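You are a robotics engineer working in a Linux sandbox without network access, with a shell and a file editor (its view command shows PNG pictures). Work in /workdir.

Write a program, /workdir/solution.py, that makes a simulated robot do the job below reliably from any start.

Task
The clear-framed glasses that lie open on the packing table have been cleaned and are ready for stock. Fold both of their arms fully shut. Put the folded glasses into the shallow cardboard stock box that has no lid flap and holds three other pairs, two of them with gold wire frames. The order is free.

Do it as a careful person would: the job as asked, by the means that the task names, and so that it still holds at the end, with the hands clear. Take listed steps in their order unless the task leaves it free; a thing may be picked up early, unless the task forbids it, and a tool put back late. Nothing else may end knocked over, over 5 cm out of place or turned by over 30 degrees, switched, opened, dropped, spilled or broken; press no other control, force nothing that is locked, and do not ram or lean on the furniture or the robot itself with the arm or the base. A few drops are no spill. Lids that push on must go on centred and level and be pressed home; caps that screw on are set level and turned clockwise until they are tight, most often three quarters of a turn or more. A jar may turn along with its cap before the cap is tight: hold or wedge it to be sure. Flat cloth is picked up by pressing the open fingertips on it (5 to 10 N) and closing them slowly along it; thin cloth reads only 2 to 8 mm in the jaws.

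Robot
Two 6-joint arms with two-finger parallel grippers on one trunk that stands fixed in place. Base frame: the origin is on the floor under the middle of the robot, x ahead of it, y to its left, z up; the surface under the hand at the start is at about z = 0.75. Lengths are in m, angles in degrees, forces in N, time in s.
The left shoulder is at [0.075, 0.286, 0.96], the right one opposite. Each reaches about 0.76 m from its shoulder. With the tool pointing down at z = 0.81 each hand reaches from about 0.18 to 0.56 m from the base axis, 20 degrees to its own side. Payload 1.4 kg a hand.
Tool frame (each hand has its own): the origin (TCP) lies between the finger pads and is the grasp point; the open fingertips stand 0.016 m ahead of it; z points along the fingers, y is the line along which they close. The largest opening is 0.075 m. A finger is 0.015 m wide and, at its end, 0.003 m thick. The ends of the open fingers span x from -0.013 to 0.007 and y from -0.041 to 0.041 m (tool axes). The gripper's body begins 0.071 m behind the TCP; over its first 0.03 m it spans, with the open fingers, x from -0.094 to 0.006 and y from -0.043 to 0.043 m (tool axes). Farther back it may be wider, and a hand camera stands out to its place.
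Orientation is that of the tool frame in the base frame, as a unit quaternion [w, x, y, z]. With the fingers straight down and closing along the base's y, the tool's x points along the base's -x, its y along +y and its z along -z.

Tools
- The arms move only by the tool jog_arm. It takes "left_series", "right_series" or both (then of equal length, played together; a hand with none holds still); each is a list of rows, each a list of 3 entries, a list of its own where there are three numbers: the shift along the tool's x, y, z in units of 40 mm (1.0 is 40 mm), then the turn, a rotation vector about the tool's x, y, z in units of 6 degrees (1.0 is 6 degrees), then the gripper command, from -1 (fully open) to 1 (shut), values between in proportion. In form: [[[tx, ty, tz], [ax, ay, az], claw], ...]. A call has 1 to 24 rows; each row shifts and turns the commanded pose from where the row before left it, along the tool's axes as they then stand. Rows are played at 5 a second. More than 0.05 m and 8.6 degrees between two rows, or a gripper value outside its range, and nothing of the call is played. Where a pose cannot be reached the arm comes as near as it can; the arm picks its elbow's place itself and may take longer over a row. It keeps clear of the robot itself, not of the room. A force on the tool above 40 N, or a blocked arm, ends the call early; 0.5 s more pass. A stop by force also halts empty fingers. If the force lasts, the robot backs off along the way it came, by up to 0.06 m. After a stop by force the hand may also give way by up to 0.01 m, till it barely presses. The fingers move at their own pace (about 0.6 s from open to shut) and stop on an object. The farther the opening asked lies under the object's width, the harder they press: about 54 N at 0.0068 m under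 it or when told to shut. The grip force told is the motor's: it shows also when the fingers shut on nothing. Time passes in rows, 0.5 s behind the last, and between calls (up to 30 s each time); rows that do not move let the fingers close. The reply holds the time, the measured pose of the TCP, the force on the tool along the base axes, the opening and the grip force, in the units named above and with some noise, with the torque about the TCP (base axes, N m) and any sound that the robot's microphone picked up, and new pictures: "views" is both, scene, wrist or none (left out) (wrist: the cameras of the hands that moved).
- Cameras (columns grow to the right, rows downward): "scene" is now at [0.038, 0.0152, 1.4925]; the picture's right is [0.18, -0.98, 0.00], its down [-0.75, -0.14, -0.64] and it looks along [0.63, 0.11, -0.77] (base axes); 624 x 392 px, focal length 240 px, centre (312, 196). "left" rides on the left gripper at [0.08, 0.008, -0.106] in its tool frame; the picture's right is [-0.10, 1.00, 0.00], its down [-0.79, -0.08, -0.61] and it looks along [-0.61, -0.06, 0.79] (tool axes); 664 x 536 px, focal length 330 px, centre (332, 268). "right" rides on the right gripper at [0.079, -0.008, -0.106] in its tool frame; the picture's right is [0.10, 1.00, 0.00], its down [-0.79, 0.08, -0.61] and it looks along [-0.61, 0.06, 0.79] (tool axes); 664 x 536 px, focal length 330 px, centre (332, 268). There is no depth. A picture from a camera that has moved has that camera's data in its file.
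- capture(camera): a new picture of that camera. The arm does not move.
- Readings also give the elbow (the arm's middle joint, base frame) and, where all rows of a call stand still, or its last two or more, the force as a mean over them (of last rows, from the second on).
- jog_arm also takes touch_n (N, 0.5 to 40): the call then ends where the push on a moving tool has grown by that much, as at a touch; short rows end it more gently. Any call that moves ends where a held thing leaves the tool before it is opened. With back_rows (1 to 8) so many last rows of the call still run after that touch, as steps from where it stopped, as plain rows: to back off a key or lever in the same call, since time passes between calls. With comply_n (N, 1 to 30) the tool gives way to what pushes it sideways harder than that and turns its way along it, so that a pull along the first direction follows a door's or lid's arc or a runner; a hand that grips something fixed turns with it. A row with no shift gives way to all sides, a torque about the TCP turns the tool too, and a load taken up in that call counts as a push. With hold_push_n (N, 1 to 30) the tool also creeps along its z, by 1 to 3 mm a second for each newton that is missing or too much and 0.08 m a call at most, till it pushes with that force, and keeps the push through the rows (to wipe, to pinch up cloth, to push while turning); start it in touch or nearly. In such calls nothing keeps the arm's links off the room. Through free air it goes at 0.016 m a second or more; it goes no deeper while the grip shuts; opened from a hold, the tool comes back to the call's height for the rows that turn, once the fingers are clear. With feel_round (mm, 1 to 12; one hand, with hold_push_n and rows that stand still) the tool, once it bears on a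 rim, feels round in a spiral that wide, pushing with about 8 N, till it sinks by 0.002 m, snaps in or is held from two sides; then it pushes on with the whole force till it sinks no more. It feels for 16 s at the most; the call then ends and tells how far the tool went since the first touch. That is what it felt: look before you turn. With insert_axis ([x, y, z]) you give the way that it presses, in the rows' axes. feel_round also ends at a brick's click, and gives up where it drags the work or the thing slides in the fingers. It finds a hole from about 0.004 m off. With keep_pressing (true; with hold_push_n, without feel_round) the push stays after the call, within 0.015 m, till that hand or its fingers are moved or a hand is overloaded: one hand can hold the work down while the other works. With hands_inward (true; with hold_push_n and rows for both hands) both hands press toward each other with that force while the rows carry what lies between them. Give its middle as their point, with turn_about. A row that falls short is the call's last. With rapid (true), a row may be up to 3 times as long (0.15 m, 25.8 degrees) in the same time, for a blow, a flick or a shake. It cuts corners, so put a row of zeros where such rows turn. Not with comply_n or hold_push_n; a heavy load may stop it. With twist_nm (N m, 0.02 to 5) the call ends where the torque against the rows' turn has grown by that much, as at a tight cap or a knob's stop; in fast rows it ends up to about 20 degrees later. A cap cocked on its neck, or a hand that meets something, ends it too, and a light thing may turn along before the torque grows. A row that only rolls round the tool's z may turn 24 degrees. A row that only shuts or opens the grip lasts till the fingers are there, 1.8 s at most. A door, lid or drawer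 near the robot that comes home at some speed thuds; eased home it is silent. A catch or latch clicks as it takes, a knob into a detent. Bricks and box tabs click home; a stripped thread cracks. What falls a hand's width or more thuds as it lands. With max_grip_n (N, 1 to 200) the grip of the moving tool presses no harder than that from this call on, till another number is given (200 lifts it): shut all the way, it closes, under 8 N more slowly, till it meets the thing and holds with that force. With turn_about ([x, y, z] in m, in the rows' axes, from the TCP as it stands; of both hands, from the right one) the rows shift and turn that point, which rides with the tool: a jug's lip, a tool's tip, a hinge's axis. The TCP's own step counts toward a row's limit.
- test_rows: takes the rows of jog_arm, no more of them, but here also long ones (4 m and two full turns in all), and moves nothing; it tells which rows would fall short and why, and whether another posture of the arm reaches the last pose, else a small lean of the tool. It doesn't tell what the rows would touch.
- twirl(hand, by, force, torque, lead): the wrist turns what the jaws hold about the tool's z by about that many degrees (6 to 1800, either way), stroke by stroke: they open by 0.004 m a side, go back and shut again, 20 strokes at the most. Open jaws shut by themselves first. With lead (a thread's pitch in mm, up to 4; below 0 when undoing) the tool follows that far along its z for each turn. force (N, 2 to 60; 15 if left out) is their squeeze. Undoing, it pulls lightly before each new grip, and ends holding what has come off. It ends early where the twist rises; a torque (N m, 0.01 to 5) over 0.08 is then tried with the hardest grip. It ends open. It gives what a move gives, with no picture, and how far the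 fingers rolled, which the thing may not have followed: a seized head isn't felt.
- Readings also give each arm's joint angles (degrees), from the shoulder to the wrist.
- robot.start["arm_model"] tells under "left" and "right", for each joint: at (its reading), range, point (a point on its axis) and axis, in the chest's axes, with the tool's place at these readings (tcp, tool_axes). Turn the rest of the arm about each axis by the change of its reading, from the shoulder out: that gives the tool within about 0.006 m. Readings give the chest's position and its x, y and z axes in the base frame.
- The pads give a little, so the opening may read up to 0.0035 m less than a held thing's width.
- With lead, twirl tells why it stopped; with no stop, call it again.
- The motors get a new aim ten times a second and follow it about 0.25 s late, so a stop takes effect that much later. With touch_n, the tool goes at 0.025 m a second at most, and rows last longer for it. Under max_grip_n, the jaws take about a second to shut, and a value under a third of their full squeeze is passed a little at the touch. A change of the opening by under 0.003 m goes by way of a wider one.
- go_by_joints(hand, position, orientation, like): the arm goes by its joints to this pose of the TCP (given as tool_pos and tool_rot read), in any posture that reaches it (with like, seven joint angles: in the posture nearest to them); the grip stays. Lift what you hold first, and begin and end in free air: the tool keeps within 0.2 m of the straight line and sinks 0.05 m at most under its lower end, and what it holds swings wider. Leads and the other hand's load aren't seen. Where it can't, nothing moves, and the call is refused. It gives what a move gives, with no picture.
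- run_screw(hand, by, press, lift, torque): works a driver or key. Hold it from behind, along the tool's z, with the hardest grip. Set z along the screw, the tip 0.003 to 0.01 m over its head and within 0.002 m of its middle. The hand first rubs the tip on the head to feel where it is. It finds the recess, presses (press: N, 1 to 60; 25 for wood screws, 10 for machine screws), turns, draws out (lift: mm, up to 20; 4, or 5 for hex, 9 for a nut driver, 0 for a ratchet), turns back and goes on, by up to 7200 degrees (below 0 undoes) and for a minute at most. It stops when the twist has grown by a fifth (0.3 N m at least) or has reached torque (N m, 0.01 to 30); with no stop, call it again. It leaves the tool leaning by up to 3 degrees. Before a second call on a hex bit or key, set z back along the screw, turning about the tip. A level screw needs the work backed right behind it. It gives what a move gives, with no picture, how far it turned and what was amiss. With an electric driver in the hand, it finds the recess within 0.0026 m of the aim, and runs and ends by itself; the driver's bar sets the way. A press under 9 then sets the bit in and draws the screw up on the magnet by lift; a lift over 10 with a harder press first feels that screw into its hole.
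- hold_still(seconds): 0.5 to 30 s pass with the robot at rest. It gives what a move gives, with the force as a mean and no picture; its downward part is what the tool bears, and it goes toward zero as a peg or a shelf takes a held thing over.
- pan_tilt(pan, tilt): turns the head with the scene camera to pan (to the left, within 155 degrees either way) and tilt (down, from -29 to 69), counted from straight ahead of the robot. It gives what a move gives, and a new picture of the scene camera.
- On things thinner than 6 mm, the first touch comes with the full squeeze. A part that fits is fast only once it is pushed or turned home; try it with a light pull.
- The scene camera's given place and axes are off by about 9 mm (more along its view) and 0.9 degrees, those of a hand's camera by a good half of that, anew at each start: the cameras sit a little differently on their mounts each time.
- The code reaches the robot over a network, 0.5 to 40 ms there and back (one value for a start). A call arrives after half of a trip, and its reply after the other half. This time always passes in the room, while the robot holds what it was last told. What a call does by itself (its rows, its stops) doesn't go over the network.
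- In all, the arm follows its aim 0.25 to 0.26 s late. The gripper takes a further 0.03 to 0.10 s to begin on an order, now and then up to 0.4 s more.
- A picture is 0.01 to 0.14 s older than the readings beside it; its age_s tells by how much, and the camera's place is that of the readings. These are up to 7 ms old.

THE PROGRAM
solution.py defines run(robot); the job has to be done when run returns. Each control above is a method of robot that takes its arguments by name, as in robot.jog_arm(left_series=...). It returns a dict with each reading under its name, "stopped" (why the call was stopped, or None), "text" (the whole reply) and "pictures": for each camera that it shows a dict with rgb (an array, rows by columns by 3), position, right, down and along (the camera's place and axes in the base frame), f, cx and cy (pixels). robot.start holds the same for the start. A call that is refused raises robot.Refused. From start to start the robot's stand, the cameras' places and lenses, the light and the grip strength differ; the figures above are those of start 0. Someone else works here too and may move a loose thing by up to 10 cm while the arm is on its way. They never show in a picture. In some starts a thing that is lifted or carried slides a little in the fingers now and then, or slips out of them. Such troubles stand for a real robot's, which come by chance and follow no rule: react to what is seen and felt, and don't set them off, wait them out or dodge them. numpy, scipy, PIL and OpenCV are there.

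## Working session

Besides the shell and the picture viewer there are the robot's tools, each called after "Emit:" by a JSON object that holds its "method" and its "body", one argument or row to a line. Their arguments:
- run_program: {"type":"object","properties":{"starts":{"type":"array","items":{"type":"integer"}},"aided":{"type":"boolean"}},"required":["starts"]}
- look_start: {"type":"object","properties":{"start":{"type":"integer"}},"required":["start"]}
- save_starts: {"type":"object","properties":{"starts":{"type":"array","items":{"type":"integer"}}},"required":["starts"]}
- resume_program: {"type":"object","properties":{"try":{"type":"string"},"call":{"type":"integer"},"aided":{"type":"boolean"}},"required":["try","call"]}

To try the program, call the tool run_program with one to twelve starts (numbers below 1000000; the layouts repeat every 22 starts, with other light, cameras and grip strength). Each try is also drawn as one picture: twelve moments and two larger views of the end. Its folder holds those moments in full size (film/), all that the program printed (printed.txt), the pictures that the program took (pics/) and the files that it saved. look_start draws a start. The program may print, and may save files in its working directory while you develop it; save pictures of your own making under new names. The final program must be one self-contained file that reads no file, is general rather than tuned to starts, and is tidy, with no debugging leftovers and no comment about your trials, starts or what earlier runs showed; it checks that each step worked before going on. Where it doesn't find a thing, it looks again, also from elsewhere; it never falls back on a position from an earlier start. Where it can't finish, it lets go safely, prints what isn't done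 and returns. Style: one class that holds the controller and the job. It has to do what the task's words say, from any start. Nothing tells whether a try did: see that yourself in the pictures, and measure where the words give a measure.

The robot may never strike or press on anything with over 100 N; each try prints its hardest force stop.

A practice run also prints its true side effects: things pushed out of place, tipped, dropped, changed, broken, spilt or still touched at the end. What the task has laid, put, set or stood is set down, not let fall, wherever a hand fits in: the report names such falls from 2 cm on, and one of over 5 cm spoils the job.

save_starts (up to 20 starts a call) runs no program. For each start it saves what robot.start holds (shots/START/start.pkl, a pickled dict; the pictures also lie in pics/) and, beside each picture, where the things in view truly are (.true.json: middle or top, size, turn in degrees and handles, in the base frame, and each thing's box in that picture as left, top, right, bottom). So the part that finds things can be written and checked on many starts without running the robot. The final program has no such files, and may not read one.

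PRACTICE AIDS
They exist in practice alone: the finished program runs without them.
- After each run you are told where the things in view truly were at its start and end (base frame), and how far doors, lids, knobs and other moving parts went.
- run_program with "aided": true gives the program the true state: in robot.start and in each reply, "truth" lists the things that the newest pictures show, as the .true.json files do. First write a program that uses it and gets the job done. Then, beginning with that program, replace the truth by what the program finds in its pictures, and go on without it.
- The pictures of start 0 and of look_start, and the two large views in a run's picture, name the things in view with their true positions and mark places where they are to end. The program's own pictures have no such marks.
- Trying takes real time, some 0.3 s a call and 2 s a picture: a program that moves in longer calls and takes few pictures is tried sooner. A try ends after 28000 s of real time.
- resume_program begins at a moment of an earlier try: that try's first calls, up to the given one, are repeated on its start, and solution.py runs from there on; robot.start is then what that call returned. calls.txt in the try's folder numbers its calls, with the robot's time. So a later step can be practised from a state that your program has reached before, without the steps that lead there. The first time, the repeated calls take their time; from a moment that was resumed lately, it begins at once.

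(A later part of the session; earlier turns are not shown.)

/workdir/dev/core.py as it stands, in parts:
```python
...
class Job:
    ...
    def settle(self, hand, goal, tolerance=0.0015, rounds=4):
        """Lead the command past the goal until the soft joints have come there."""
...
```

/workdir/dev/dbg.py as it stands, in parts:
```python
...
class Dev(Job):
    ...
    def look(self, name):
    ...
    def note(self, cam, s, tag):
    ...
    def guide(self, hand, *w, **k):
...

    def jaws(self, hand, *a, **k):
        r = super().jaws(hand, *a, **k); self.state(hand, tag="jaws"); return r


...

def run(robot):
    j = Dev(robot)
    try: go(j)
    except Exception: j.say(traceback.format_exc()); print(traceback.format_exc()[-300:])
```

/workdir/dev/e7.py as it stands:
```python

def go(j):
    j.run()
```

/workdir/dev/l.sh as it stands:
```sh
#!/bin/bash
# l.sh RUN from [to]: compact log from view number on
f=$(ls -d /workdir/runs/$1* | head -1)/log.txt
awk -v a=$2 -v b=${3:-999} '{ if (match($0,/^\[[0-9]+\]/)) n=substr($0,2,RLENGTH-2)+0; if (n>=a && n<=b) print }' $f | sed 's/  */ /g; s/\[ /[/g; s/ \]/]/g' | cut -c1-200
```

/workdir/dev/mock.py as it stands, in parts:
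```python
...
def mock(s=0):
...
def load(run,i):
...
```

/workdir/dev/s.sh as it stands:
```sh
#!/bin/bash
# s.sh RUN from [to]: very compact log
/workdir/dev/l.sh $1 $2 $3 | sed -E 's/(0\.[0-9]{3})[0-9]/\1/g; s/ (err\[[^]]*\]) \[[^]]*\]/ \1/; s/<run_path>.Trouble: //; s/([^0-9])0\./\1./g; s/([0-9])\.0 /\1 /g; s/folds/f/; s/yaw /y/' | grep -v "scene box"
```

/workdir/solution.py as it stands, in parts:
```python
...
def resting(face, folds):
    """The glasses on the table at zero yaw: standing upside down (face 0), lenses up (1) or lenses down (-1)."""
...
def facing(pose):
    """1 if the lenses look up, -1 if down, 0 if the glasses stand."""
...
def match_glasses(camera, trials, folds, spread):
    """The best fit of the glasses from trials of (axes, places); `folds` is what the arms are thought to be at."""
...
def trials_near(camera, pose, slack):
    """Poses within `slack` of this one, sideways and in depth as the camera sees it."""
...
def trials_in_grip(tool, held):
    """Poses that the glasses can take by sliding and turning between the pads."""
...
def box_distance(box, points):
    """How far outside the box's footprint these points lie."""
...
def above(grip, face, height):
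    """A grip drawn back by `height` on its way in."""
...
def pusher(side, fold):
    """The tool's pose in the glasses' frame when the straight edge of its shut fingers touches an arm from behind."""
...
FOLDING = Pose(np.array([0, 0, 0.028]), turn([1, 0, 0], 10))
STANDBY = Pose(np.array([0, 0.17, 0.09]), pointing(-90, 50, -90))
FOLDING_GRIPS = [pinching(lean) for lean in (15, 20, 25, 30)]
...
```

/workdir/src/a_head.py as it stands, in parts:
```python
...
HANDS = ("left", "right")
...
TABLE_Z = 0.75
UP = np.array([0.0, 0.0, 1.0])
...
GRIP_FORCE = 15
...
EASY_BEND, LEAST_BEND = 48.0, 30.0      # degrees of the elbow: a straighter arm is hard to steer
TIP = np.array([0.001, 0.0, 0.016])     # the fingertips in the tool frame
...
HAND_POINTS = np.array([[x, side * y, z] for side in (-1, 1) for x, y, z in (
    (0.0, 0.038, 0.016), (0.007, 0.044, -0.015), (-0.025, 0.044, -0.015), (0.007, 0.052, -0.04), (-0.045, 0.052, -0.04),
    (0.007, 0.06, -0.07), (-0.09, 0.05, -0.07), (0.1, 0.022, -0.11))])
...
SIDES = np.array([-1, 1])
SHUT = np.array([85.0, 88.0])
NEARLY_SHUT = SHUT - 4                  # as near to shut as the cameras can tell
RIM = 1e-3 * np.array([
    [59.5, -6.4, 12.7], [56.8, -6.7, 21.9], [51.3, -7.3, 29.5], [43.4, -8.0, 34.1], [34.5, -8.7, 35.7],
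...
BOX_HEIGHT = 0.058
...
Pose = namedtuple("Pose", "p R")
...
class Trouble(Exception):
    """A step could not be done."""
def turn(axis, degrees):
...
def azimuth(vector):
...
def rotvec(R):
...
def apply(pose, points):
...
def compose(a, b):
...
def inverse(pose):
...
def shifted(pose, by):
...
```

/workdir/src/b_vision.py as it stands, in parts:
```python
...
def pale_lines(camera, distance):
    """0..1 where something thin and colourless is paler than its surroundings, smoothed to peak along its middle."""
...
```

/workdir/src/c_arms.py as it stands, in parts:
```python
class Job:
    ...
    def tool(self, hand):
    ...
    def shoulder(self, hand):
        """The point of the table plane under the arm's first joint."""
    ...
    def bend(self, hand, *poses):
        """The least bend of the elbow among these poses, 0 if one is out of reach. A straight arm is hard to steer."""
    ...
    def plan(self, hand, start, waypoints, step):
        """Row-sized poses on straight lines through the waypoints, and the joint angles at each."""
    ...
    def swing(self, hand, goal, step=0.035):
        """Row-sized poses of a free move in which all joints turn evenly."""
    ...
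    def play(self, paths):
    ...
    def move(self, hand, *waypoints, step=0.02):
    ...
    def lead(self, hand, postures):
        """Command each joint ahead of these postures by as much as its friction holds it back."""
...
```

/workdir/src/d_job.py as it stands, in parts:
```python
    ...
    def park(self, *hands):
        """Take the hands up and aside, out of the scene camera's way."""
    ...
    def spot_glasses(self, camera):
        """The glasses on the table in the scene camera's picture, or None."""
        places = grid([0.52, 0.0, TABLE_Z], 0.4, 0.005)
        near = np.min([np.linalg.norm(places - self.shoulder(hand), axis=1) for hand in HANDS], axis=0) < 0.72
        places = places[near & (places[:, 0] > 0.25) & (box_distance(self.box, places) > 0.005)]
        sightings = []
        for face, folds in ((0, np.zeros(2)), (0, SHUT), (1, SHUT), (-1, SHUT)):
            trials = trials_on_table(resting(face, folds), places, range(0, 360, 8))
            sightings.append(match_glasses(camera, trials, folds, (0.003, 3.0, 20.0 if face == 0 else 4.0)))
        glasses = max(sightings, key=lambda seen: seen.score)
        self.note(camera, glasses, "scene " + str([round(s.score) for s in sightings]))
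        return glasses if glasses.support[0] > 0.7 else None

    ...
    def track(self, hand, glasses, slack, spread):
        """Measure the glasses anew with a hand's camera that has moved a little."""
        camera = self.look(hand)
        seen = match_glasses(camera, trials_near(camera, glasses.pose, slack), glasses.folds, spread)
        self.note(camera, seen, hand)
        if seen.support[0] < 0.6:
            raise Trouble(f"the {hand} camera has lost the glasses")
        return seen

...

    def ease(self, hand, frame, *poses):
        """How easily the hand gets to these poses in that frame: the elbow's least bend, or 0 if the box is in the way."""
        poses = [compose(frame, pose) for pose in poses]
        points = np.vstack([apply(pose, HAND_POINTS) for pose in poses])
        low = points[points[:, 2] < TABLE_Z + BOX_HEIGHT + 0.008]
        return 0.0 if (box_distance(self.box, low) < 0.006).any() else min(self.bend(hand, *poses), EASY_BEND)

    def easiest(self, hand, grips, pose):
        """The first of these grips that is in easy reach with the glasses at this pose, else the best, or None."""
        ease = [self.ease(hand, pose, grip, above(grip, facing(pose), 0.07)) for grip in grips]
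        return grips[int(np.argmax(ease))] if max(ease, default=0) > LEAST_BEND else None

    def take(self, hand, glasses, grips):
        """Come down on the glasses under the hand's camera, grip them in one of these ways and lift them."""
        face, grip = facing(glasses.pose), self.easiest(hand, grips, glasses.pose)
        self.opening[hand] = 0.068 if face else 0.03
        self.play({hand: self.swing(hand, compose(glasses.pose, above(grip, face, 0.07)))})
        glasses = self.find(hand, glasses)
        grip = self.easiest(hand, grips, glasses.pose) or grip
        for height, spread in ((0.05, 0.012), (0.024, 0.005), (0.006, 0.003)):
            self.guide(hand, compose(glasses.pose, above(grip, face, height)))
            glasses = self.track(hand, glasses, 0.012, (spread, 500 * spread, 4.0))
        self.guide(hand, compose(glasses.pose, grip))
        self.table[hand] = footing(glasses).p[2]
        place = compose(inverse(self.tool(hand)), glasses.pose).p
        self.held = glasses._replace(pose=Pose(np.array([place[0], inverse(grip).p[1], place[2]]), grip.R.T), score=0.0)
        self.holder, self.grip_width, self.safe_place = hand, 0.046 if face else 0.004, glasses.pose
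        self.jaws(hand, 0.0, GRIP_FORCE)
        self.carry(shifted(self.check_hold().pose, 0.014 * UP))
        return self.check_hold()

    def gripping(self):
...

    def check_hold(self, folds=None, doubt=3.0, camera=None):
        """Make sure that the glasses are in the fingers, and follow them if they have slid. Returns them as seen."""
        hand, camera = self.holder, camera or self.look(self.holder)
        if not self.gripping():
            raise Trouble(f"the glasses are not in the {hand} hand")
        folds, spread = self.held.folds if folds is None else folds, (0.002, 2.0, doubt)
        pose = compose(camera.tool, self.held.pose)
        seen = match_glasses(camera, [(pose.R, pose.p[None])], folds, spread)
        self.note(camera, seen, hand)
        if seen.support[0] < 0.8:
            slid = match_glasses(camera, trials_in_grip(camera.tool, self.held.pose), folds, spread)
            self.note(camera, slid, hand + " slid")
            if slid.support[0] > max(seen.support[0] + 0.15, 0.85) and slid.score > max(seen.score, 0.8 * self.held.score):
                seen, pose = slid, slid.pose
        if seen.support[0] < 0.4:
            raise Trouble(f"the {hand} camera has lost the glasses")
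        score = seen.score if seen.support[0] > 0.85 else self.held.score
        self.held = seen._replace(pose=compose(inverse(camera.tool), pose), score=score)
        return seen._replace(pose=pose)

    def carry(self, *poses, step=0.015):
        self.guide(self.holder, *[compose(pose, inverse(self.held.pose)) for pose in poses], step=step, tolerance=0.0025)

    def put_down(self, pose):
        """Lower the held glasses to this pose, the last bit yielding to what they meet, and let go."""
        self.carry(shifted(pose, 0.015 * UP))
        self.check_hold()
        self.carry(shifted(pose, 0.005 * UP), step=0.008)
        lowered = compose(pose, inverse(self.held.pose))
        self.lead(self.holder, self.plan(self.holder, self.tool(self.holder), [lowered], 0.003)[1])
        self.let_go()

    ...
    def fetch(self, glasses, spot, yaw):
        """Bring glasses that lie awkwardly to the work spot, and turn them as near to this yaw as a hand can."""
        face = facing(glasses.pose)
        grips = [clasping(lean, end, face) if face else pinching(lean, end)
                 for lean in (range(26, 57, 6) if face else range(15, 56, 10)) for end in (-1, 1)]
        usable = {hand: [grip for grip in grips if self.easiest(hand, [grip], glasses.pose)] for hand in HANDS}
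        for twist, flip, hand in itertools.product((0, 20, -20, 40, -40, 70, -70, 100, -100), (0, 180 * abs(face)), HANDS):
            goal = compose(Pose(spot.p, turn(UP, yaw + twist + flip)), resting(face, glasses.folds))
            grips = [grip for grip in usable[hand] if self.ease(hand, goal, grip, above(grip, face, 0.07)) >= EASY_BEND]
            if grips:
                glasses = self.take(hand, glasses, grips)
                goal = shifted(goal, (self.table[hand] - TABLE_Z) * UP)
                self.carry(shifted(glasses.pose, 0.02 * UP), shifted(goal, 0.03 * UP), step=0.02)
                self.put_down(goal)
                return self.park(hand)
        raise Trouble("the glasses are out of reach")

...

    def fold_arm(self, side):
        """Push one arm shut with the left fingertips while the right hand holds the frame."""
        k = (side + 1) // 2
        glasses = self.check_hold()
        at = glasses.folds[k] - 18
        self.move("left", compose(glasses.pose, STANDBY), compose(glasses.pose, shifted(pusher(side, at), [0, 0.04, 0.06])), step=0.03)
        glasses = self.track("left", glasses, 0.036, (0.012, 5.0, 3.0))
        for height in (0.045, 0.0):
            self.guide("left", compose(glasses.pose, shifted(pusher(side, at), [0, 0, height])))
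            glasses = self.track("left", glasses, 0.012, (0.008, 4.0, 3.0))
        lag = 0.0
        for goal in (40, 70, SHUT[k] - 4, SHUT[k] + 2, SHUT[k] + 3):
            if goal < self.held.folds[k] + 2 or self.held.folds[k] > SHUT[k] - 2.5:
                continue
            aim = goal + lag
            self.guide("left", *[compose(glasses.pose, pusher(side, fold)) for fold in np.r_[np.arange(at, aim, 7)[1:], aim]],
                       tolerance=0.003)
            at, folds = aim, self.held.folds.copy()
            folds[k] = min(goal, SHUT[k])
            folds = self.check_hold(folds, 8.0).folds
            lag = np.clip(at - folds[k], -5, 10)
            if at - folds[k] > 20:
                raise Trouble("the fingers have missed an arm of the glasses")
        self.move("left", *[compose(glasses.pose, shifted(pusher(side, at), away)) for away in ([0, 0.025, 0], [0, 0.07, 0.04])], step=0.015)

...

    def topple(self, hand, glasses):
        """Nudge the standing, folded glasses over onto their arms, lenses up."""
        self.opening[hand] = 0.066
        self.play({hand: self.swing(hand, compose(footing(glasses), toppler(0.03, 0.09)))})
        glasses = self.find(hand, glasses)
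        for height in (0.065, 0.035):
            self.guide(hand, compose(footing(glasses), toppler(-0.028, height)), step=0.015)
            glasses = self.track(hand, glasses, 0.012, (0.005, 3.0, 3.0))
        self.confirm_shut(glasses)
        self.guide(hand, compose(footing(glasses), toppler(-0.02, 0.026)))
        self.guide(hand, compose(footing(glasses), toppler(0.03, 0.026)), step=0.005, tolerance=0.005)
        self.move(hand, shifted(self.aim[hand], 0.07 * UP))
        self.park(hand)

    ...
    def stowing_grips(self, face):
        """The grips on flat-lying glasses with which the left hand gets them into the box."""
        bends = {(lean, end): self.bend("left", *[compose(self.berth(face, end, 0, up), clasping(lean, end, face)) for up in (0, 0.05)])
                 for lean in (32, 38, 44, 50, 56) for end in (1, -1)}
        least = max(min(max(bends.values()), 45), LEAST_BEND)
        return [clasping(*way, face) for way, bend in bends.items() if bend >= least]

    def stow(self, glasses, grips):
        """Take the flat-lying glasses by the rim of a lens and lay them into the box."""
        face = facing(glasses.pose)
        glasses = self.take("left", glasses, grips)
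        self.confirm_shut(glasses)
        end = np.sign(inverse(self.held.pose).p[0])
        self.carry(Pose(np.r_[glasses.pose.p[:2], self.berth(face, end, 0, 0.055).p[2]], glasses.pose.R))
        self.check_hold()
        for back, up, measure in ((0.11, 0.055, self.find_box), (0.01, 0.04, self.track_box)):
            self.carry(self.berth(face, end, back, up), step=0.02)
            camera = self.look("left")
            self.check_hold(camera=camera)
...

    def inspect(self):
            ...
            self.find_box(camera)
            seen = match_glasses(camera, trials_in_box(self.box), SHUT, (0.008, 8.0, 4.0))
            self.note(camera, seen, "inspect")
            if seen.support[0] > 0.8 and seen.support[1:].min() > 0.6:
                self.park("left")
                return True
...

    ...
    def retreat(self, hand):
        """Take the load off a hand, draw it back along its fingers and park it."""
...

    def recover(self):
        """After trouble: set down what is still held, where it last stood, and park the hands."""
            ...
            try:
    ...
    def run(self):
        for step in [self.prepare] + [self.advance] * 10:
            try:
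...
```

```bash
cd /workdir && python3 - <<'E'
p='src/a_head.py'; s=open(p).read()
s=s.replace("NEARLY_SHUT = SHUT - 4                  # as near to shut as the cameras can tell\n","")
open(p,'w').write(s)
p='src/d_job.py'; s=open(p).read()
def rep(a,b,n=1):
    global s
    assert s.count(a)>=1,a
    s=s.replace(a,b)
def between(a,b,new):
    global s
    s=s[:s.index(a)]+new+s[s.index(b):]
rep("return glasses if glasses.support[0] > 0.7 else None","return glasses if glasses.support[0] > 0.7 and glasses.score > 52 else None")
rep("trials_near(camera, glasses.pose, slack)","trials_near(camera, glasses.pose, slack, spread[1])")
between("    def ease(self","    def easiest(",'''    def ease(self, hand, frame, *poses):
        """How easily the hand gets to these poses in that frame: the elbow's least bend, or 0 if something is in the way."""
        poses = [compose(frame, pose) for pose in poses]
        points = np.array([apply(pose, HAND_POINTS) for pose in poses])
        low = points[points[..., 2] < TABLE_Z + BOX_HEIGHT + 0.008]
        if (box_distance(self.box, low) < 0.006).any() or points[:, HAND_POINTS[:, 2] < -0.05, 2].min() < TABLE_Z + 0.02:
            return 0.0
        return min(self.bend(hand, *poses), EASY_BEND)

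''')
rep('''        for height, spread in ((0.05, 0.012), (0.024, 0.005), (0.006, 0.003)):
''','''        for height, spread in ((0.05, 0.012), (0.024, 0.005), (0.011 if face < 0 else 0.006, 0.003)):
''')
rep('''        self.guide(hand, compose(glasses.pose, grip))
''','''        if face < 0:
            self.settle(hand, compose(glasses.pose, above(grip, face, -0.002)))
        else:
            self.guide(hand, compose(glasses.pose, grip))
''')
between("    def check_hold(","    def carry(",'''    def check_hold(self, folds=None, doubt=3.0, camera=None):
        """Make sure that the glasses are in the fingers, and follow them if they have slid. Returns them as seen.
        A pinched frame shows edge-on, which tells the angles of its arms but not how it has slid."""
        hand, camera = self.holder, camera or self.look(self.holder)
        if not self.gripping():
            raise Trouble(f"the glasses are not in the {hand} hand")
        folds, spread = self.held.folds if folds is None else folds, (0.002, 2.0, doubt)
        pose = compose(camera.tool, self.held.pose)
        seen = match_glasses(camera, [(pose.R, pose.p[None])], folds, spread)
        self.note(camera, seen, hand)
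        if seen.support.min() < 0.8:
            slid = match_glasses(camera, trials_in_grip(camera.tool, self.held.pose), folds, spread)
            self.note(camera, slid, hand + " slid")
            if slid.support[0] > 0.85 and slid.score > seen.score + 6:
                seen = slid
                if facing(pose) and slid.score > 0.8 * self.held.score:
                    pose = slid.pose
        if seen.support[0] < 0.4:
            raise Trouble(f"the {hand} camera has lost the glasses")
        score = seen.score if seen.support[0] > 0.85 else self.held.score
        self.held = seen._replace(pose=compose(inverse(camera.tool), pose), score=score)
        return seen._replace(pose=pose)

''')
rep('''        lowered = compose(pose, inverse(self.held.pose))
        self.lead(self.holder, self.plan(self.holder, self.tool(self.holder), [lowered], 0.003)[1])
''','''        self.settle(self.holder, compose(pose, inverse(self.held.pose)))
''')
rep("range(26, 57, 6) if face","range(26, 51, 6) if face")
between("    def fold_arm(","    def topple(",'''    def review(self):
        """Measure the held glasses from behind with the left camera; the right one then reads the last degrees."""
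        glasses = self.check_hold()
        self.move("left", compose(glasses.pose, STANDBY), step=0.03)
        seen = self.track("left", glasses, 0.036, (0.012, 15.0, 30.0))
        if seen.support.min() < 0.6:
            raise Trouble("the left camera does not make out the arms of the glasses")
        droop = np.degrees(rotvec(glasses.pose.R.T @ seen.pose.R))[1]
        if abs(droop) > 9:
            R = turn(self.held.pose.R[:, 1], droop)
            self.held = self.held._replace(pose=compose(Pose(TIP - R @ TIP, R), self.held.pose))
        edge_on = self.check_hold(seen.folds, 6.0)
        agree = (edge_on.support[1:] > 0.5) & (np.abs(edge_on.folds - seen.folds) < 12)
        self.held = self.held._replace(folds=np.where(agree, edge_on.folds, seen.folds))
        return seen._replace(folds=self.held.folds)

    def fold_arm(self, k, glasses):
        """Push one arm shut with the left fingertips while the right hand holds the frame."""
        side, at, lag = SIDES[k], glasses.folds[k] - 18, 0.0
        self.move("left", compose(glasses.pose, shifted(pusher(side, at), [0, 0.04, 0.06])), step=0.03)
        glasses = self.track("left", glasses, 0.024, (0.012, 5.0, 3.0))
        for height in (0.045, 0.0):
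            self.guide("left", compose(glasses.pose, shifted(pusher(side, at), [0, 0, height])))
            glasses = self.track("left", glasses, 0.012, (0.008, 4.0, 3.0))
        for goal in (40, 70, SHUT[k] - 4, SHUT[k] + 2, SHUT[k] + 3):
            if goal < self.held.folds[k] + 2 or self.held.folds[k] > SHUT[k] - 2:
                continue
            aim = goal + lag
            self.guide("left", *[compose(glasses.pose, pusher(side, fold)) for fold in np.r_[np.arange(at, aim, 7)[1:], aim]],
                       tolerance=0.003)
            at, folds = aim, self.held.folds.copy()
            folds[k] = min(goal, SHUT[k])
            seen = self.check_hold(folds, 8.0)
            if at - seen.folds[k] > 20:
                break
            lag = np.clip(at - seen.folds[k], -5, 10) if seen.support[1 + k] > 0.5 else lag
        self.move("left", *[compose(glasses.pose, shifted(pusher(side, at), away)) for away in ([0, 0.025, 0], [0, 0.07, 0.04])], step=0.015)

    def fold(self, glasses, spot):
        """Hold the frame at the work spot; fold the right arm, which has to lie under the other, and then the left one."""
        self.take("right", glasses, FOLDING_GRIPS)
        spot = shifted(spot, (self.table["right"] - TABLE_Z) * UP)
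        self.carry(compose(spot, FOLDING))
        self.safe_place = compose(spot, resting(0, self.held.folds))
        self.opening["left"] = 0.0
        self.play({"left": self.swing("left", compose(compose(spot, FOLDING), STANDBY))})
        glasses = self.review()
        for k in (1, 0):
            for doubt in (2, 4, 6):
                if glasses.folds[k] < SHUT[k] - doubt:
                    self.fold_arm(k, glasses)
                    glasses = self.review()
            if glasses.folds[k] < SHUT[k] - FOLD_DOUBT:
                raise Trouble("an arm of the glasses does not shut")
        self.confirm_shut(glasses)
        self.move("left", shifted(self.aim["left"], spot.R @ [0, 0.04, 0.04]))
        self.park("left")
        standing = compose(Pose(spot.p, turn(UP, azimuth(spot.p - self.shoulder("right")) + 100)), resting(0, SHUT))
        self.carry(shifted(standing, 0.022 * UP), step=0.02)
        self.put_down(standing)
        self.topple("right", self.held._replace(pose=standing))

    def confirm_shut(self, glasses):
        self.folded = (glasses.folds >= SHUT - FOLD_DOUBT).all()
        if not self.folded:
            raise Trouble("the arms of the glasses are not fully shut")

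''')
rep("for lean in (32, 38, 44, 50, 56) for end","for lean in (32, 38, 44, 48) for end")
rep('''        self.confirm_shut(glasses)
        end = np.sign''','''        end = np.sign''')
rep("SHUT, (0.008, 8.0, 4.0))","SHUT, (0.008, 8.0, 4.0), tries=24)")
rep('''            if seen.support[0] > 0.8 and seen.support[1:].min() > 0.6:
''','''            if seen.support.min() > 0.7 and seen.score > 52:
                self.confirm_shut(seen)
''')
between("    def recover(","    def run(",'''    def give_back(self):
        """Shut the fingers anew; if the glasses are still in them, bring them back to where they last lay."""
        self.jaws(self.holder, 0.0, GRIP_FORCE)
        now = compose(self.tool(self.holder), self.held.pose)
        if self.gripping() and np.linalg.norm(now.p - self.safe_place.p) > 0.012:
            by_box = box_distance(self.box, now.p) < 0.1
            height = max(now.p[2], self.safe_place.p[2] + (0.09 if by_box else 0.02))
            self.carry(*[Pose(np.r_[pose.p[:2], height], pose.R) for pose in (now, self.safe_place)])
            self.carry(shifted(self.safe_place, 0.008 * UP))
            self.settle(self.holder, compose(self.safe_place, inverse(self.held.pose)))

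    def recover(self):
        """After trouble: set down what is still held, and park the hands."""
        for hand in sorted(HANDS, key=lambda hand: hand == self.holder):
            steps = [self.give_back, self.let_go] if hand == self.holder else []
            for step in steps + [lambda: self.retreat(hand)]:
                try:
                    step()
                except Trouble as trouble:
                    print(f"While drawing back: {trouble}.")

''')
rep("[self.advance] * 10","[self.advance] * 14")
open(p,'w').write(s)
p='src/a_head.py'; s=open(p).read()
rep("SHUT = np.array([85.0, 88.0])\n","SHUT = np.array([85.0, 88.0])\nFOLD_DOUBT = 7.0                        # degrees by which the cameras may misread a shut arm\n")
open(p,'w').write(s)
p='src/c_arms.py'; s=open(p).read()
rep("    def jaws(",'''    def settle(self, hand, pose):
        """A short, slow move without corrections, so that the soft joints yield to what the hand meets."""
        self.lead(hand, self.plan(hand, self.tool(hand), [pose], 0.003)[1])

    def jaws(''')
open(p,'w').write(s)
E
grep -n NEARLY src/*; cat src/*.py dev/dbg.py dev/e7.py > solution.py; python3 -c "import ast;ast.parse(open('solution.py').read())"
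cat > dev/sum.sh <<'E'
#!/bin/bash
# sum.sh RUN: one block per start: troubles + last sighting
for d in /workdir/runs/$1_*; do echo "== $(basename $d) looks $(ls $d/v*.pkl | wc -l): $(tail -1 $d/printed.txt | cut -c1-60)"
grep -B1 '^!!' $d/log.txt | grep -v '^--' | sed -E 's/<run_path>.Trouble: //; s/ +/ /g' | awk '/^!!/{print "   " substr(prev,1,22) " " substr($0,1,90)} {prev=$0}' | head -${2:-8}
grep ' inspect ' $d/log.txt | tail -1 | sed -E 's/.*folds/   folds/; s/ +/ /g'; done
E
chmod +x dev/sum.sh
```

```text
(no output)
```

Emit:
{"method": "run_program", "body": {
  "starts": [4,6,7,9],
  "aided": true
}}

```text
start 4: the program ran to its end; ended at 337 s after 293 calls; force stops 0; side effects: none; picture: runs/029_start4/film.png
truly, at the start (base frame, m): right temple arm middle [0.559, -0.068, 0.758], turned to 0.5 degrees (shut 88.0, open 0.0); left temple arm middle [0.477, -0.164, 0.757], turned to 4.0 degrees (shut 85.0, open 0.0); clear glasses middle [0.568, -0.16, 0.773], turned -130.0 degrees; left stock box top [0.694, 0.086, 0.753], turned -135.0 degrees; clear plastic bag middle [0.477, -0.529, 0.753], its own corners [[0.426, -0.429, 0.755], [0.368, -0.5, 0.751], [0.531, -0.633, 0.751], [0.589, -0.561, 0.755]], 100% lying open; clear plastic bag middle [0.458, -0.55, 0.758], its own corners [[0.398, -0.456, 0.759], [0.348, -0.533, 0.762], [0.523, -0.647, 0.753], [0.573, -0.57, 0.759]], 100% lying open; clear plastic bag middle [0.461, -0.551, 0.755], its own corners [[0.386, -0.468, 0.754], [0.351, -0.551, 0.764], [0.54, -0.637, 0.753], [0.578, -0.553, 0.759]], 100% lying open
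truly, at the end (base frame, m): right temple arm middle [0.652, 0.086, 0.78], turned to 87.7 degrees (shut 88.0, open 0.0); left temple arm middle [0.659, 0.08, 0.774], turned to 85.0 degrees (shut 85.0, open 0.0); clear glasses middle [0.648, 0.075, 0.782], turned -47.0 degrees; left stock box top [0.694, 0.086, 0.753], turned -135.0 degrees; clear plastic bag middle [0.458, -0.55, 0.758], its own corners [[0.398, -0.456, 0.759], [0.348, -0.533, 0.762], [0.523, -0.647, 0.753], [0.573, -0.57, 0.759]], 100% lying open; clear plastic bag middle [0.477, -0.529, 0.753], its own corners [[0.426, -0.429, 0.755], [0.368, -0.5, 0.751], [0.531, -0.633, 0.751], [0.589, -0.561, 0.755]], 100% lying open; clear plastic bag middle [0.461, -0.551, 0.755], its own corners [[0.386, -0.468, 0.754], [0.351, -0.551, 0.764], [0.54, -0.637, 0.753], [0.578, -0.553, 0.759]], 100% lying open; clear plastic bag middle [0.483, -0.578, 0.761], its own corners [[0.399, -0.505, 0.761], [0.372, -0.592, 0.765], [0.571, -0.655, 0.761], [0.599, -0.567, 0.762]], 100% lying open; black mailer pile middle [0.364, -0.64, 0.758], turned -142.0 degrees
truly, parts that move: right temple arm turns from 88 (shut) to 0 (open) degrees: 0.5 at the start, 0.5 to 87.7 on the way, 87.7 at the end; left temple arm turns from 85 (shut) to 0 (open) degrees: 4 at the start, 4 to 85 on the way, 85 at the end; corner tab turns from 0 (shut) to 90 (open) degrees: 0 at the start, 0 to 0 on the way, 0 at the end; corner tab turns from 0 (shut) to 90 (open) degrees: 5 at the start, 0 to 5 on the way, 5 at the end; box near end wall turns from 0 (shut) to 90 (open) degrees: 3 at the start, 0 to 3 on the way, 3 at the end; box front wall turns from 0 (shut) to 90 (open) degrees: 0 at the start, 0 to 0 on the way, 0 at the end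; box front wall turns from 0 (shut) to 90 (open) degrees: -0 at the start, -0 to -0 on the way, -0 at the end; box near end wall turns from 0 (shut) to 90 (open) degrees: 0 at the start, 0 to 0 on the way, 0 at the end
Trouble: the left camera has lost the glasses.
Trouble: the left camera has lost the glasses.
The glasses are folded and lie in the stock box.

start 6: the program ran to its end; ended at 287 s after 248 calls; force stops 0; side effects: none; picture: runs/029_start6/film.png
truly, at the start (base frame, m): right temple arm middle [0.489, 0.003, 0.758], turned to 0.5 degrees (shut 88.0, open 0.0); left temple arm middle [0.406, -0.093, 0.757], turned to 4.0 degrees (shut 85.0, open 0.0); clear glasses middle [0.498, -0.089, 0.773], turned -129.0 degrees; left stock box top [0.623, 0.156, 0.753], turned -135.0 degrees; gold wire glasses middle [0.565, 0.214, 0.766], turned -133.0 degrees; left temple arm middle [0.57, 0.204, 0.755], turned to 85.0 degrees (shut 85.0, open 0.0); right temple arm middle [0.576, 0.212, 0.761], turned to 87.6 degrees (shut 88.0, open 0.0); gold pilot sunglasses middle [0.615, 0.165, 0.766], turned -137.0 degrees; left stock box middle [0.623, 0.156, 0.779], turned -135.0 degrees
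truly, at the end (base frame, m): right temple arm middle [0.575, 0.139, 0.78], turned to 87.7 degrees (shut 88.0, open 0.0); left temple arm middle [0.585, 0.136, 0.775], turned to 85.0 degrees (shut 85.0, open 0.0); clear glasses middle [0.572, 0.128, 0.778], turned -41.0 degrees; left stock box top [0.623, 0.156, 0.753], turned -135.0 degrees; clear plastic bag middle [0.388, -0.479, 0.758], its own corners [[0.327, -0.385, 0.759], [0.277, -0.462, 0.762], [0.452, -0.576, 0.753], [0.503, -0.5, 0.759]], 100% lying open; clear plastic bag middle [0.406, -0.458, 0.753], its own corners [[0.356, -0.358, 0.755], [0.298, -0.429, 0.751], [0.461, -0.562, 0.751], [0.519, -0.491, 0.755]], 100% lying open; clear plastic bag middle [0.39, -0.48, 0.755], its own corners [[0.316, -0.397, 0.754], [0.28, -0.48, 0.764], [0.47, -0.566, 0.753], [0.507, -0.482, 0.759]], 100% lying open; clear plastic bag middle [0.412, -0.508, 0.761], its own corners [[0.329, -0.434, 0.761], [0.302, -0.521, 0.765], [0.501, -0.584, 0.761], [0.529, -0.497, 0.762]], 100% lying open; black lens cloth middle [0.55, -0.411, 0.754], its own corners [[0.536, -0.321, 0.752], [0.557, -0.398, 0.753], [0.553, -0.494, 0.769], [0.558, -0.417, 0.753]], 73% lying open; black mailer pile middle [0.294, -0.569, 0.758], turned -142.0 degrees; black mailer bag middle [0.252, -0.61, 0.77], its own corners [[0.221, -0.441, 0.77], [0.103, -0.525, 0.771], [0.288, -0.786, 0.77], [0.406, -0.702, 0.771]], 100% lying open; black mailer bag middle [0.25, -0.607, 0.767], its own corners [[0.211, -0.44, 0.767], [0.097, -0.529, 0.767], [0.294, -0.781, 0.767], [0.408, -0.691, 0.768]], 100% lying open; cutting mat middle [0.597, -0.335, 0.751], turned -135.0 degrees; pink square glasses middle [0.583, -0.571, 0.768], turned -135.0 degrees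; right stock box flap middle [0.677, -0.549, 0.841], turned to -3.0 degrees (shut 90.0, open 0.0); gold wire glasses middle [0.566, 0.215, 0.766], turned -133.0 degrees
truly, parts that move: right temple arm turns from 88 (shut) to 0 (open) degrees: 0.5 at the start, 0.5 to 0.5 on the way, 0.5 at the end; left temple arm turns from 85 (shut) to 0 (open) degrees: 4 at the start, 4 to 4 on the way, 4 at the end; left temple arm turns from 85 (shut) to 0 (open) degrees: 85 at the start, 85 to 85 on the way, 85 at the end; right temple arm turns from 88 (shut) to 0 (open) degrees: 87.6 at the start, 87.6 to 87.6 on the way, 87.6 at the end; right temple arm turns from 88 (shut) to 0 (open) degrees: 0.5 at the start, 0.5 to 87.7 on the way, 87.7 at the end; left temple arm turns from 85 (shut) to 0 (open) degrees: 4 at the start, 4 to 85 on the way, 85 at the end; right stock box flap turns from 90 (shut) to 0 (open) degrees: -3 at the start, -3 to -3 on the way, -3 at the end; corner tab turns from 0 (shut) to 90 (open) degrees: 0 at the start, 0 to 0 on the way, 0 at the end
Trouble: a move was stopped (stopped in row 1 (left hand): the held thing left the tool; the commanded pose is now the measured one).
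The glasses are folded and lie in the stock box.

start 7: the program ran to its end; ended at 266 s after 232 calls; force stops 0; side effects: none; picture: runs/029_start7/film.png
truly, at the start (base frame, m): right temple arm middle [0.524, -0.032, 0.758], turned to 0.5 degrees (shut 88.0, open 0.0); left temple arm middle [0.442, -0.129, 0.757], turned to 4.0 degrees (shut 85.0, open 0.0); clear glasses middle [0.533, -0.124, 0.773], turned -129.0 degrees; left stock box top [0.658, 0.121, 0.753], turned -135.0 degrees; gold wire glasses middle [0.601, 0.179, 0.766], turned -133.0 degrees; left temple arm middle [0.605, 0.169, 0.755], turned to 85.0 degrees (shut 85.0, open 0.0); right temple arm middle [0.612, 0.176, 0.761], turned to 87.6 degrees (shut 88.0, open 0.0); clear plastic bag middle [0.441, -0.494, 0.753], its own corners [[0.391, -0.394, 0.755], [0.333, -0.465, 0.751], [0.496, -0.597, 0.751], [0.554, -0.526, 0.755]], 100% lying open
truly, at the end (base frame, m): right temple arm middle [0.619, 0.11, 0.779], turned to 87.6 degrees (shut 88.0, open 0.0); left temple arm middle [0.626, 0.104, 0.773], turned to 85.0 degrees (shut 85.0, open 0.0); clear glasses middle [0.615, 0.1, 0.781], turned -47.0 degrees; left stock box top [0.658, 0.121, 0.753], turned -135.0 degrees; clear plastic bag middle [0.423, -0.514, 0.758], its own corners [[0.362, -0.42, 0.759], [0.313, -0.497, 0.762], [0.488, -0.612, 0.753], [0.538, -0.535, 0.759]], 100% lying open; clear plastic bag middle [0.441, -0.494, 0.753], its own corners [[0.391, -0.394, 0.755], [0.333, -0.465, 0.751], [0.496, -0.597, 0.751], [0.554, -0.526, 0.755]], 100% lying open; clear plastic bag middle [0.426, -0.515, 0.755], its own corners [[0.351, -0.432, 0.754], [0.315, -0.516, 0.764], [0.505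, -0.601, 0.753], [0.543, -0.518, 0.759]], 100% lying open; clear plastic bag middle [0.448, -0.543, 0.761], its own corners [[0.364, -0.469, 0.761], [0.337, -0.557, 0.765], [0.536, -0.619, 0.761], [0.564, -0.532, 0.762]], 100% lying open; black mailer pile middle [0.329, -0.604, 0.758], turned -142.0 degrees; black lens cloth middle [0.585, -0.446, 0.754], its own corners [[0.572, -0.356, 0.752], [0.592, -0.434, 0.753], [0.589, -0.529, 0.769], [0.593, -0.453, 0.753]], 73% lying open; black mailer bag middle [0.288, -0.646, 0.77], its own corners [[0.257, -0.476, 0.77], [0.139, -0.56, 0.771], [0.324, -0.821, 0.77], [0.442, -0.737, 0.771]], 100% lying open; black mailer bag middle [0.286, -0.643, 0.767], its own corners [[0.246, -0.475, 0.767], [0.132, -0.564, 0.767], [0.33, -0.816, 0.767], [0.444, -0.727, 0.768]], 100% lying open
truly, parts that move: right temple arm turns from 88 (shut) to 0 (open) degrees: 0.5 at the start, 0.5 to 0.5 on the way, 0.5 at the end; left temple arm turns from 85 (shut) to 0 (open) degrees: 4 at the start, 4 to 4 on the way, 4 at the end; left temple arm turns from 85 (shut) to 0 (open) degrees: 85 at the start, 85 to 85 on the way, 85 at the end; right temple arm turns from 88 (shut) to 0 (open) degrees: 87.6 at the start, 87.6 to 87.6 on the way, 87.6 at the end; right temple arm turns from 88 (shut) to 0 (open) degrees: 0.5 at the start, 0.5 to 87.6 on the way, 87.6 at the end; left temple arm turns from 85 (shut) to 0 (open) degrees: 4 at the start, 4 to 85 on the way, 85 at the end; corner tab turns from 0 (shut) to 90 (open) degrees: 0 at the start, 0 to 0 on the way, 0 at the end; corner tab turns from 0 (shut) to 90 (open) degrees: 5 at the start, 0 to 5 on the way, 5 at the end
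Trouble: the left camera has lost the glasses.
The glasses are folded and lie in the stock box.

start 9: the program ran to its end; ended at 241 s after 219 calls; force stops 0; side effects: none; picture: runs/029_start9/film.png
truly, at the start (base frame, m): right temple arm middle [0.559, 0.003, 0.758], turned to 0.5 degrees (shut 88.0, open 0.0); left temple arm middle [0.477, -0.093, 0.757], turned to 4.0 degrees (shut 85.0, open 0.0); clear glasses middle [0.568, -0.089, 0.773], turned -129.0 degrees; left stock box top [0.694, 0.156, 0.753], turned -135.0 degrees; gold wire glasses middle [0.636, 0.214, 0.766], turned -133.0 degrees; left temple arm middle [0.64, 0.204, 0.755], turned to 85.0 degrees (shut 85.0, open 0.0); right temple arm middle [0.647, 0.212, 0.761], turned to 87.6 degrees (shut 88.0, open 0.0); clear plastic bag middle [0.477, -0.458, 0.753], its own corners [[0.426, -0.358, 0.755], [0.369, -0.429, 0.751], [0.532, -0.562, 0.751], [0.589, -0.491, 0.755]], 100% lying open; clear plastic bag middle [0.458, -0.479, 0.758], its own corners [[0.398, -0.385, 0.759], [0.348, -0.462, 0.762], [0.523, -0.576, 0.753], [0.573, -0.5, 0.759]], 100% lying open; clear plastic bag middle [0.461, -0.48, 0.755], its own corners [[0.386, -0.397, 0.754], [0.351, -0.48, 0.764], [0.54, -0.566, 0.753], [0.578, -0.482, 0.759]], 100% lying open; gold pilot sunglasses middle [0.686, 0.165, 0.766], turned -137.0 degrees
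truly, at the end (base frame, m): right temple arm middle [0.653, 0.134, 0.778], turned to 87.6 degrees (shut 88.0, open 0.0); left temple arm middle [0.662, 0.128, 0.772], turned to 85.0 degrees (shut 85.0, open 0.0); clear glasses middle [0.651, 0.123, 0.78], turned -43.0 degrees; left stock box top [0.694, 0.156, 0.753], turned -135.0 degrees; clear plastic bag middle [0.458, -0.479, 0.758], its own corners [[0.398, -0.385, 0.759], [0.348, -0.462, 0.762], [0.523, -0.576, 0.753], [0.573, -0.5, 0.759]], 100% lying open; clear plastic bag middle [0.461, -0.48, 0.755], its own corners [[0.386, -0.397, 0.754], [0.351, -0.48, 0.764], [0.54, -0.566, 0.753], [0.578, -0.482, 0.759]], 100% lying open; clear plastic bag middle [0.477, -0.458, 0.753], its own corners [[0.426, -0.358, 0.755], [0.369, -0.429, 0.751], [0.532, -0.562, 0.751], [0.589, -0.491, 0.755]], 100% lying open; clear plastic bag middle [0.483, -0.508, 0.761], its own corners [[0.4, -0.434, 0.761], [0.373, -0.521, 0.765], [0.571, -0.584, 0.761], [0.599, -0.497, 0.762]], 100% lying open; black mailer pile middle [0.364, -0.569, 0.758], turned -142.0 degrees; black mailer bag middle [0.323, -0.61, 0.77], its own corners [[0.292, -0.441, 0.77], [0.174, -0.525, 0.771], [0.359, -0.786, 0.77], [0.477, -0.702, 0.771]], 100% lying open; black mailer bag middle [0.321, -0.607, 0.767], its own corners [[0.282, -0.44, 0.767], [0.168, -0.529, 0.767], [0.365, -0.781, 0.767], [0.479, -0.691, 0.768]], 100% lying open
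truly, parts that move: right temple arm turns from 88 (shut) to 0 (open) degrees: 0.5 at the start, 0.5 to 0.5 on the way, 0.5 at the end; left temple arm turns from 85 (shut) to 0 (open) degrees: 4 at the start, 4 to 4 on the way, 4 at the end; left temple arm turns from 85 (shut) to 0 (open) degrees: 85 at the start, 85 to 85 on the way, 85 at the end; right temple arm turns from 88 (shut) to 0 (open) degrees: 87.6 at the start, 87.6 to 87.7 on the way, 87.7 at the end; right temple arm turns from 88 (shut) to 0 (open) degrees: 0.5 at the start, 0.5 to 87.7 on the way, 87.6 at the end; left temple arm turns from 85 (shut) to 0 (open) degrees: 4 at the start, 4 to 85 on the way, 85 at the end; corner tab turns from 0 (shut) to 90 (open) degrees: 0 at the start, 0 to 0 on the way, 0 at the end; corner tab turns from 0 (shut) to 90 (open) degrees: 5 at the start, 0 to 5 on the way, 5 at the end
The glasses are folded and lie in the stock box.
```

```bash
cd /workdir
mkdir -p keep && cp -r src keep/src_029 && dev/sum.sh 029; for r in 029_start4 029_start7; do dev/s.sh $r 0 400 | grep -B4 -A0 '!!' | grep '^\[' | sed -E 's/ lead\[[^]]*\]//; s/z\[[^]]*\] //' | cut -c1-150 ; done
```

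```text
== 029_start4 looks 63: The glasses are folded and lie in the stock box.
   [40] t183.4 left p[ 0. !! the left camera has lost the glasses
   [51] t244.2 left slid  !! the left camera has lost the glasses
 folds[83.5 84.9] sup[0.95 0.96 1. ] 72 | G[0.648, 0.075, 0.782] y-47.0 t20 l=85.0 r=87.7
== 029_start6 looks 54: The glasses are folded and lie in the stock box.
    left p[ 0.3833 -0.107 !! a move was stopped (stopped in row 1 (left hand): the held thing left the tool; the com
 folds[84.2 86.1] sup[0.89 0.96 1. ] 79 | G[0.572, 0.128, 0.778] y-41.0 t44 l=85.0 r=87.7
== 029_start7 looks 52: The glasses are folded and lie in the stock box.
   [40] t181.0 left p[ 0. !! the left camera has lost the glasses
 folds[84.5 86.4] sup[0.98 1. 1. ] 70 | G[0.615, 0.1, 0.781] y-47.0 t18 l=85.0 r=87.6
== 029_start9 looks 49: The glasses are folded and lie in the stock box.
 folds[84.8 86.2] sup[1. 1. 1.] 73 | G[0.651, 0.123, 0.78] y-43.0 t18 l=85.0 r=87.6
[38] t165.5 scene [38, 52, 62, 51] p[.448 -.1 .756] y117 x.05 f[83.8 86.9] sup[.77 .88 .67] 62 | G[.429, -.112, .763] y-62 t5 l=85 r=87.6
[39] t180.3 left p[.442 -.096 .751] y116.1 x.15 f[85.4 84.1] sup[.98 1. .92] 78 | G[.429, -.112, .763] y-62 t5 l=85 r=87.6
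[40] t183.4 left p[.430 -.091 .747] y112.5 x.15 f[85.2 85.2] sup[. . .] -56 | G[.508, -.101, .763] y-60 t5 l=85 r=87.6
[50] left box p[.693 .092 .734] y-45.3 sup .76 | [[.694, .086, .753]]
[51] t244.2 left p[.674 .089 .787] y134.8 x.05 f[82.5 79.8] sup[. . .] -54 | G[.643, .097, .817] y-45 t15 l=84.4 r=87.3
[51] t244.2 left slid p[.664 .099 .796] y135.2 x-.05 f[82.5 79.8] sup[.25 . .] -40 | G[.643, .097, .817] y-45 t15 l=84.4 r=87.3
[38] t163 scene [12, 27, 96, 54] p[.444 -.097 .757] y134.3 x.11 f[82.7 86.3] sup[.97 1. 1.] 96 | G[.422, -.113, .763] y-46 t5 l=85 r=87.6
[39] t177.8 left p[.428 -.093 .753] y132.3 x.15 f[86. 87.3] sup[1. .88 .88] 82 | G[.422, -.113, .763] y-46 t5 l=85 r=87.6
[40] t181 left p[.410 -.097 .752] y127.9 x.16 f[85.2 88.] sup[. . .] -56 | G[.466, -.08, .763] y-44 t5 l=85 r=87.6
```

```bash
cd /workdir && dev/s.sh 029_start4 47 54 | sed -E 's/ lead\[[^]]*\]//' | cut -c1-150; python3 - <<'E'
exec(open('/workdir/dev/mock.py').read())
ims=[]
for i in (49,50,51):
    c,t=load('029_start4',i); ims.append(c.rgb[90:390,170:490,::-1])
ims.append(cv2.cvtColor((255*pale_lines(c,0.16)).astype(np.uint8),cv2.COLOR_GRAY2BGR)[90:390,170:490])
cv2.imwrite('/workdir/tmp/a.png',np.hstack(ims))
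E
```

```text
[47] t226.3 left p[.528 -.094 .761] y120.9 z[-.86 -.51 -.05] x.14 f[84.5 88.1] sup[1. 1. 1.] 52 | G[.508, -.101, .773] y-59 t5 l=84.9 r=87.5
 left p[.498 -.070 .861] err[-.2 1. 1.7] F[-4.3, 3.7, -3.5] w.046 g11.5 
[48] t229.7 left p[.528 -.093 .844] y120.9 z[-.86 -.51 -.04] x.13 f[84.4 88.1] sup[1. 1. 1.] 53 | G[.509, -.102, .856] y-59 t5 l=84.8 r=87.5
 left p[.578 .200 .853] err[-1.1 .8 -1.5] F[1.4, -.8, .0] w.046 g10.8 
[49] t236.5 left p[.613 .180 .839] y131.4 z[-.75 -.66 -.02] x.04 f[83.2 83.5] sup[.27 .96 1.] 6 | G[.595, .176, .857] y-48 t4 l=84.6 r=87.4
[49] t236.5 left slid p[.620 .173 .826] y131.7 z[-.75 -.66 -.] x.26 f[82.7 81.8] sup[.97 1. 1.] 44 | G[.595, .176, .857] y-48 t4 l=84.6 r=87.4
[49] left box p[.692 .087 .731] y-46 z[.04 -.01 1.] sup .85 | [[.694, .086, .753]]
 left p[.621 .121 .825] err[1.3 .2 -1.5] F[-8.3, 2.6, 1.6] w.046 g10.7 
[50] t241.2 left p[.668 .093 .811] y134.5 z[-.71 -.7 .02] x.03 f[82.1 80.6] sup[.71 .62 .54] 18 | G[.637, .1, .839] y-46 t16 l=84.4 r=87.4
[50] t241.2 left slid p[.678 .081 .815] y134.3 z[-.72 -.7 .01] x-.09 f[82.6 88.7] sup[.76 .79 .79] 28 | G[.637, .1, .839] y-46 t16 l=84.4 r=87.4
[50] left box p[.693 .092 .734] y-45.3 z[.05 -.02 1.] sup .76 | [[.694, .086, .753]]
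 left p[.627 .117 .804] err[1.4 -.9 -.6] F[3.1, -.1, -3.2] w.046 g11.4 
[51] t244.2 left p[.674 .089 .787] y134.8 z[-.71 -.71 .02] x.05 f[82.5 79.8] sup[. . .] -54 | G[.643, .097, .817] y-45 t15 l=84.4 r=87.3
[51] t244.2 left slid p[.664 .099 .796] y135.2 z[-.71 -.71 .02] x-.05 f[82.5 79.8] sup[.25 . .] -40 | G[.643, .097, .817] y-45 t15 l=84.4 r=87.3
!! the left camera has lost the glasses
 jaws left p[.627 .117 .804] err[-1.2 1.9 -8.7] F[.3, .5, -2.0] w.046 g11.1 
 left p[.49 -.059 .860] err[1.7 -1.7 .9] F[-3.5, 2.7, 1.1] w.045 g15.7 
 left p[.487 -.057 .778] err[-1.3 .1 .] F[1.6, .5, 2.4] w.045 g15.2 
 jaws left p[.487 -.057 .77] err[2.5 -1.5 6.2] F[1.1, -.6, .6] w.061 g.1 
[52] t270.8 scene [34, 53, 84, 70] p[.516 -.080 .758] y109 z[-.94 -.33 .04] x.06 f[82.9 88.] sup[.92 .79 .79] 84 | G[.494, -.091, .763] y-70 t5 l=85 r
[53] t284.5 left p[.508 -.079 .752] y108.2 z[-.95 -.31 -.02] x.14 f[85.7 87.7] sup[.98 1. 1.] 78 | G[.494, -.091, .763] y-70 t5 l=85 r=87.6
 left p[.485 -.056 .821] err[.9 .7 .9] F[-.3, .6, 1.4] w.068 g.1 
[54] t286.9 left p[.509 -.080 .752] y108.8 z[-.95 -.32 -.03] x.14 f[85.6 87.4] sup[1. 1. 1.] 77 | G[.494, -.091, .763] y-70 t5 l=85 r=87.6
 left p[.484 -.055 .793] err[.2 -.9 -1.2] F[5.5, -3.0, .5] w.068 g.0 
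```

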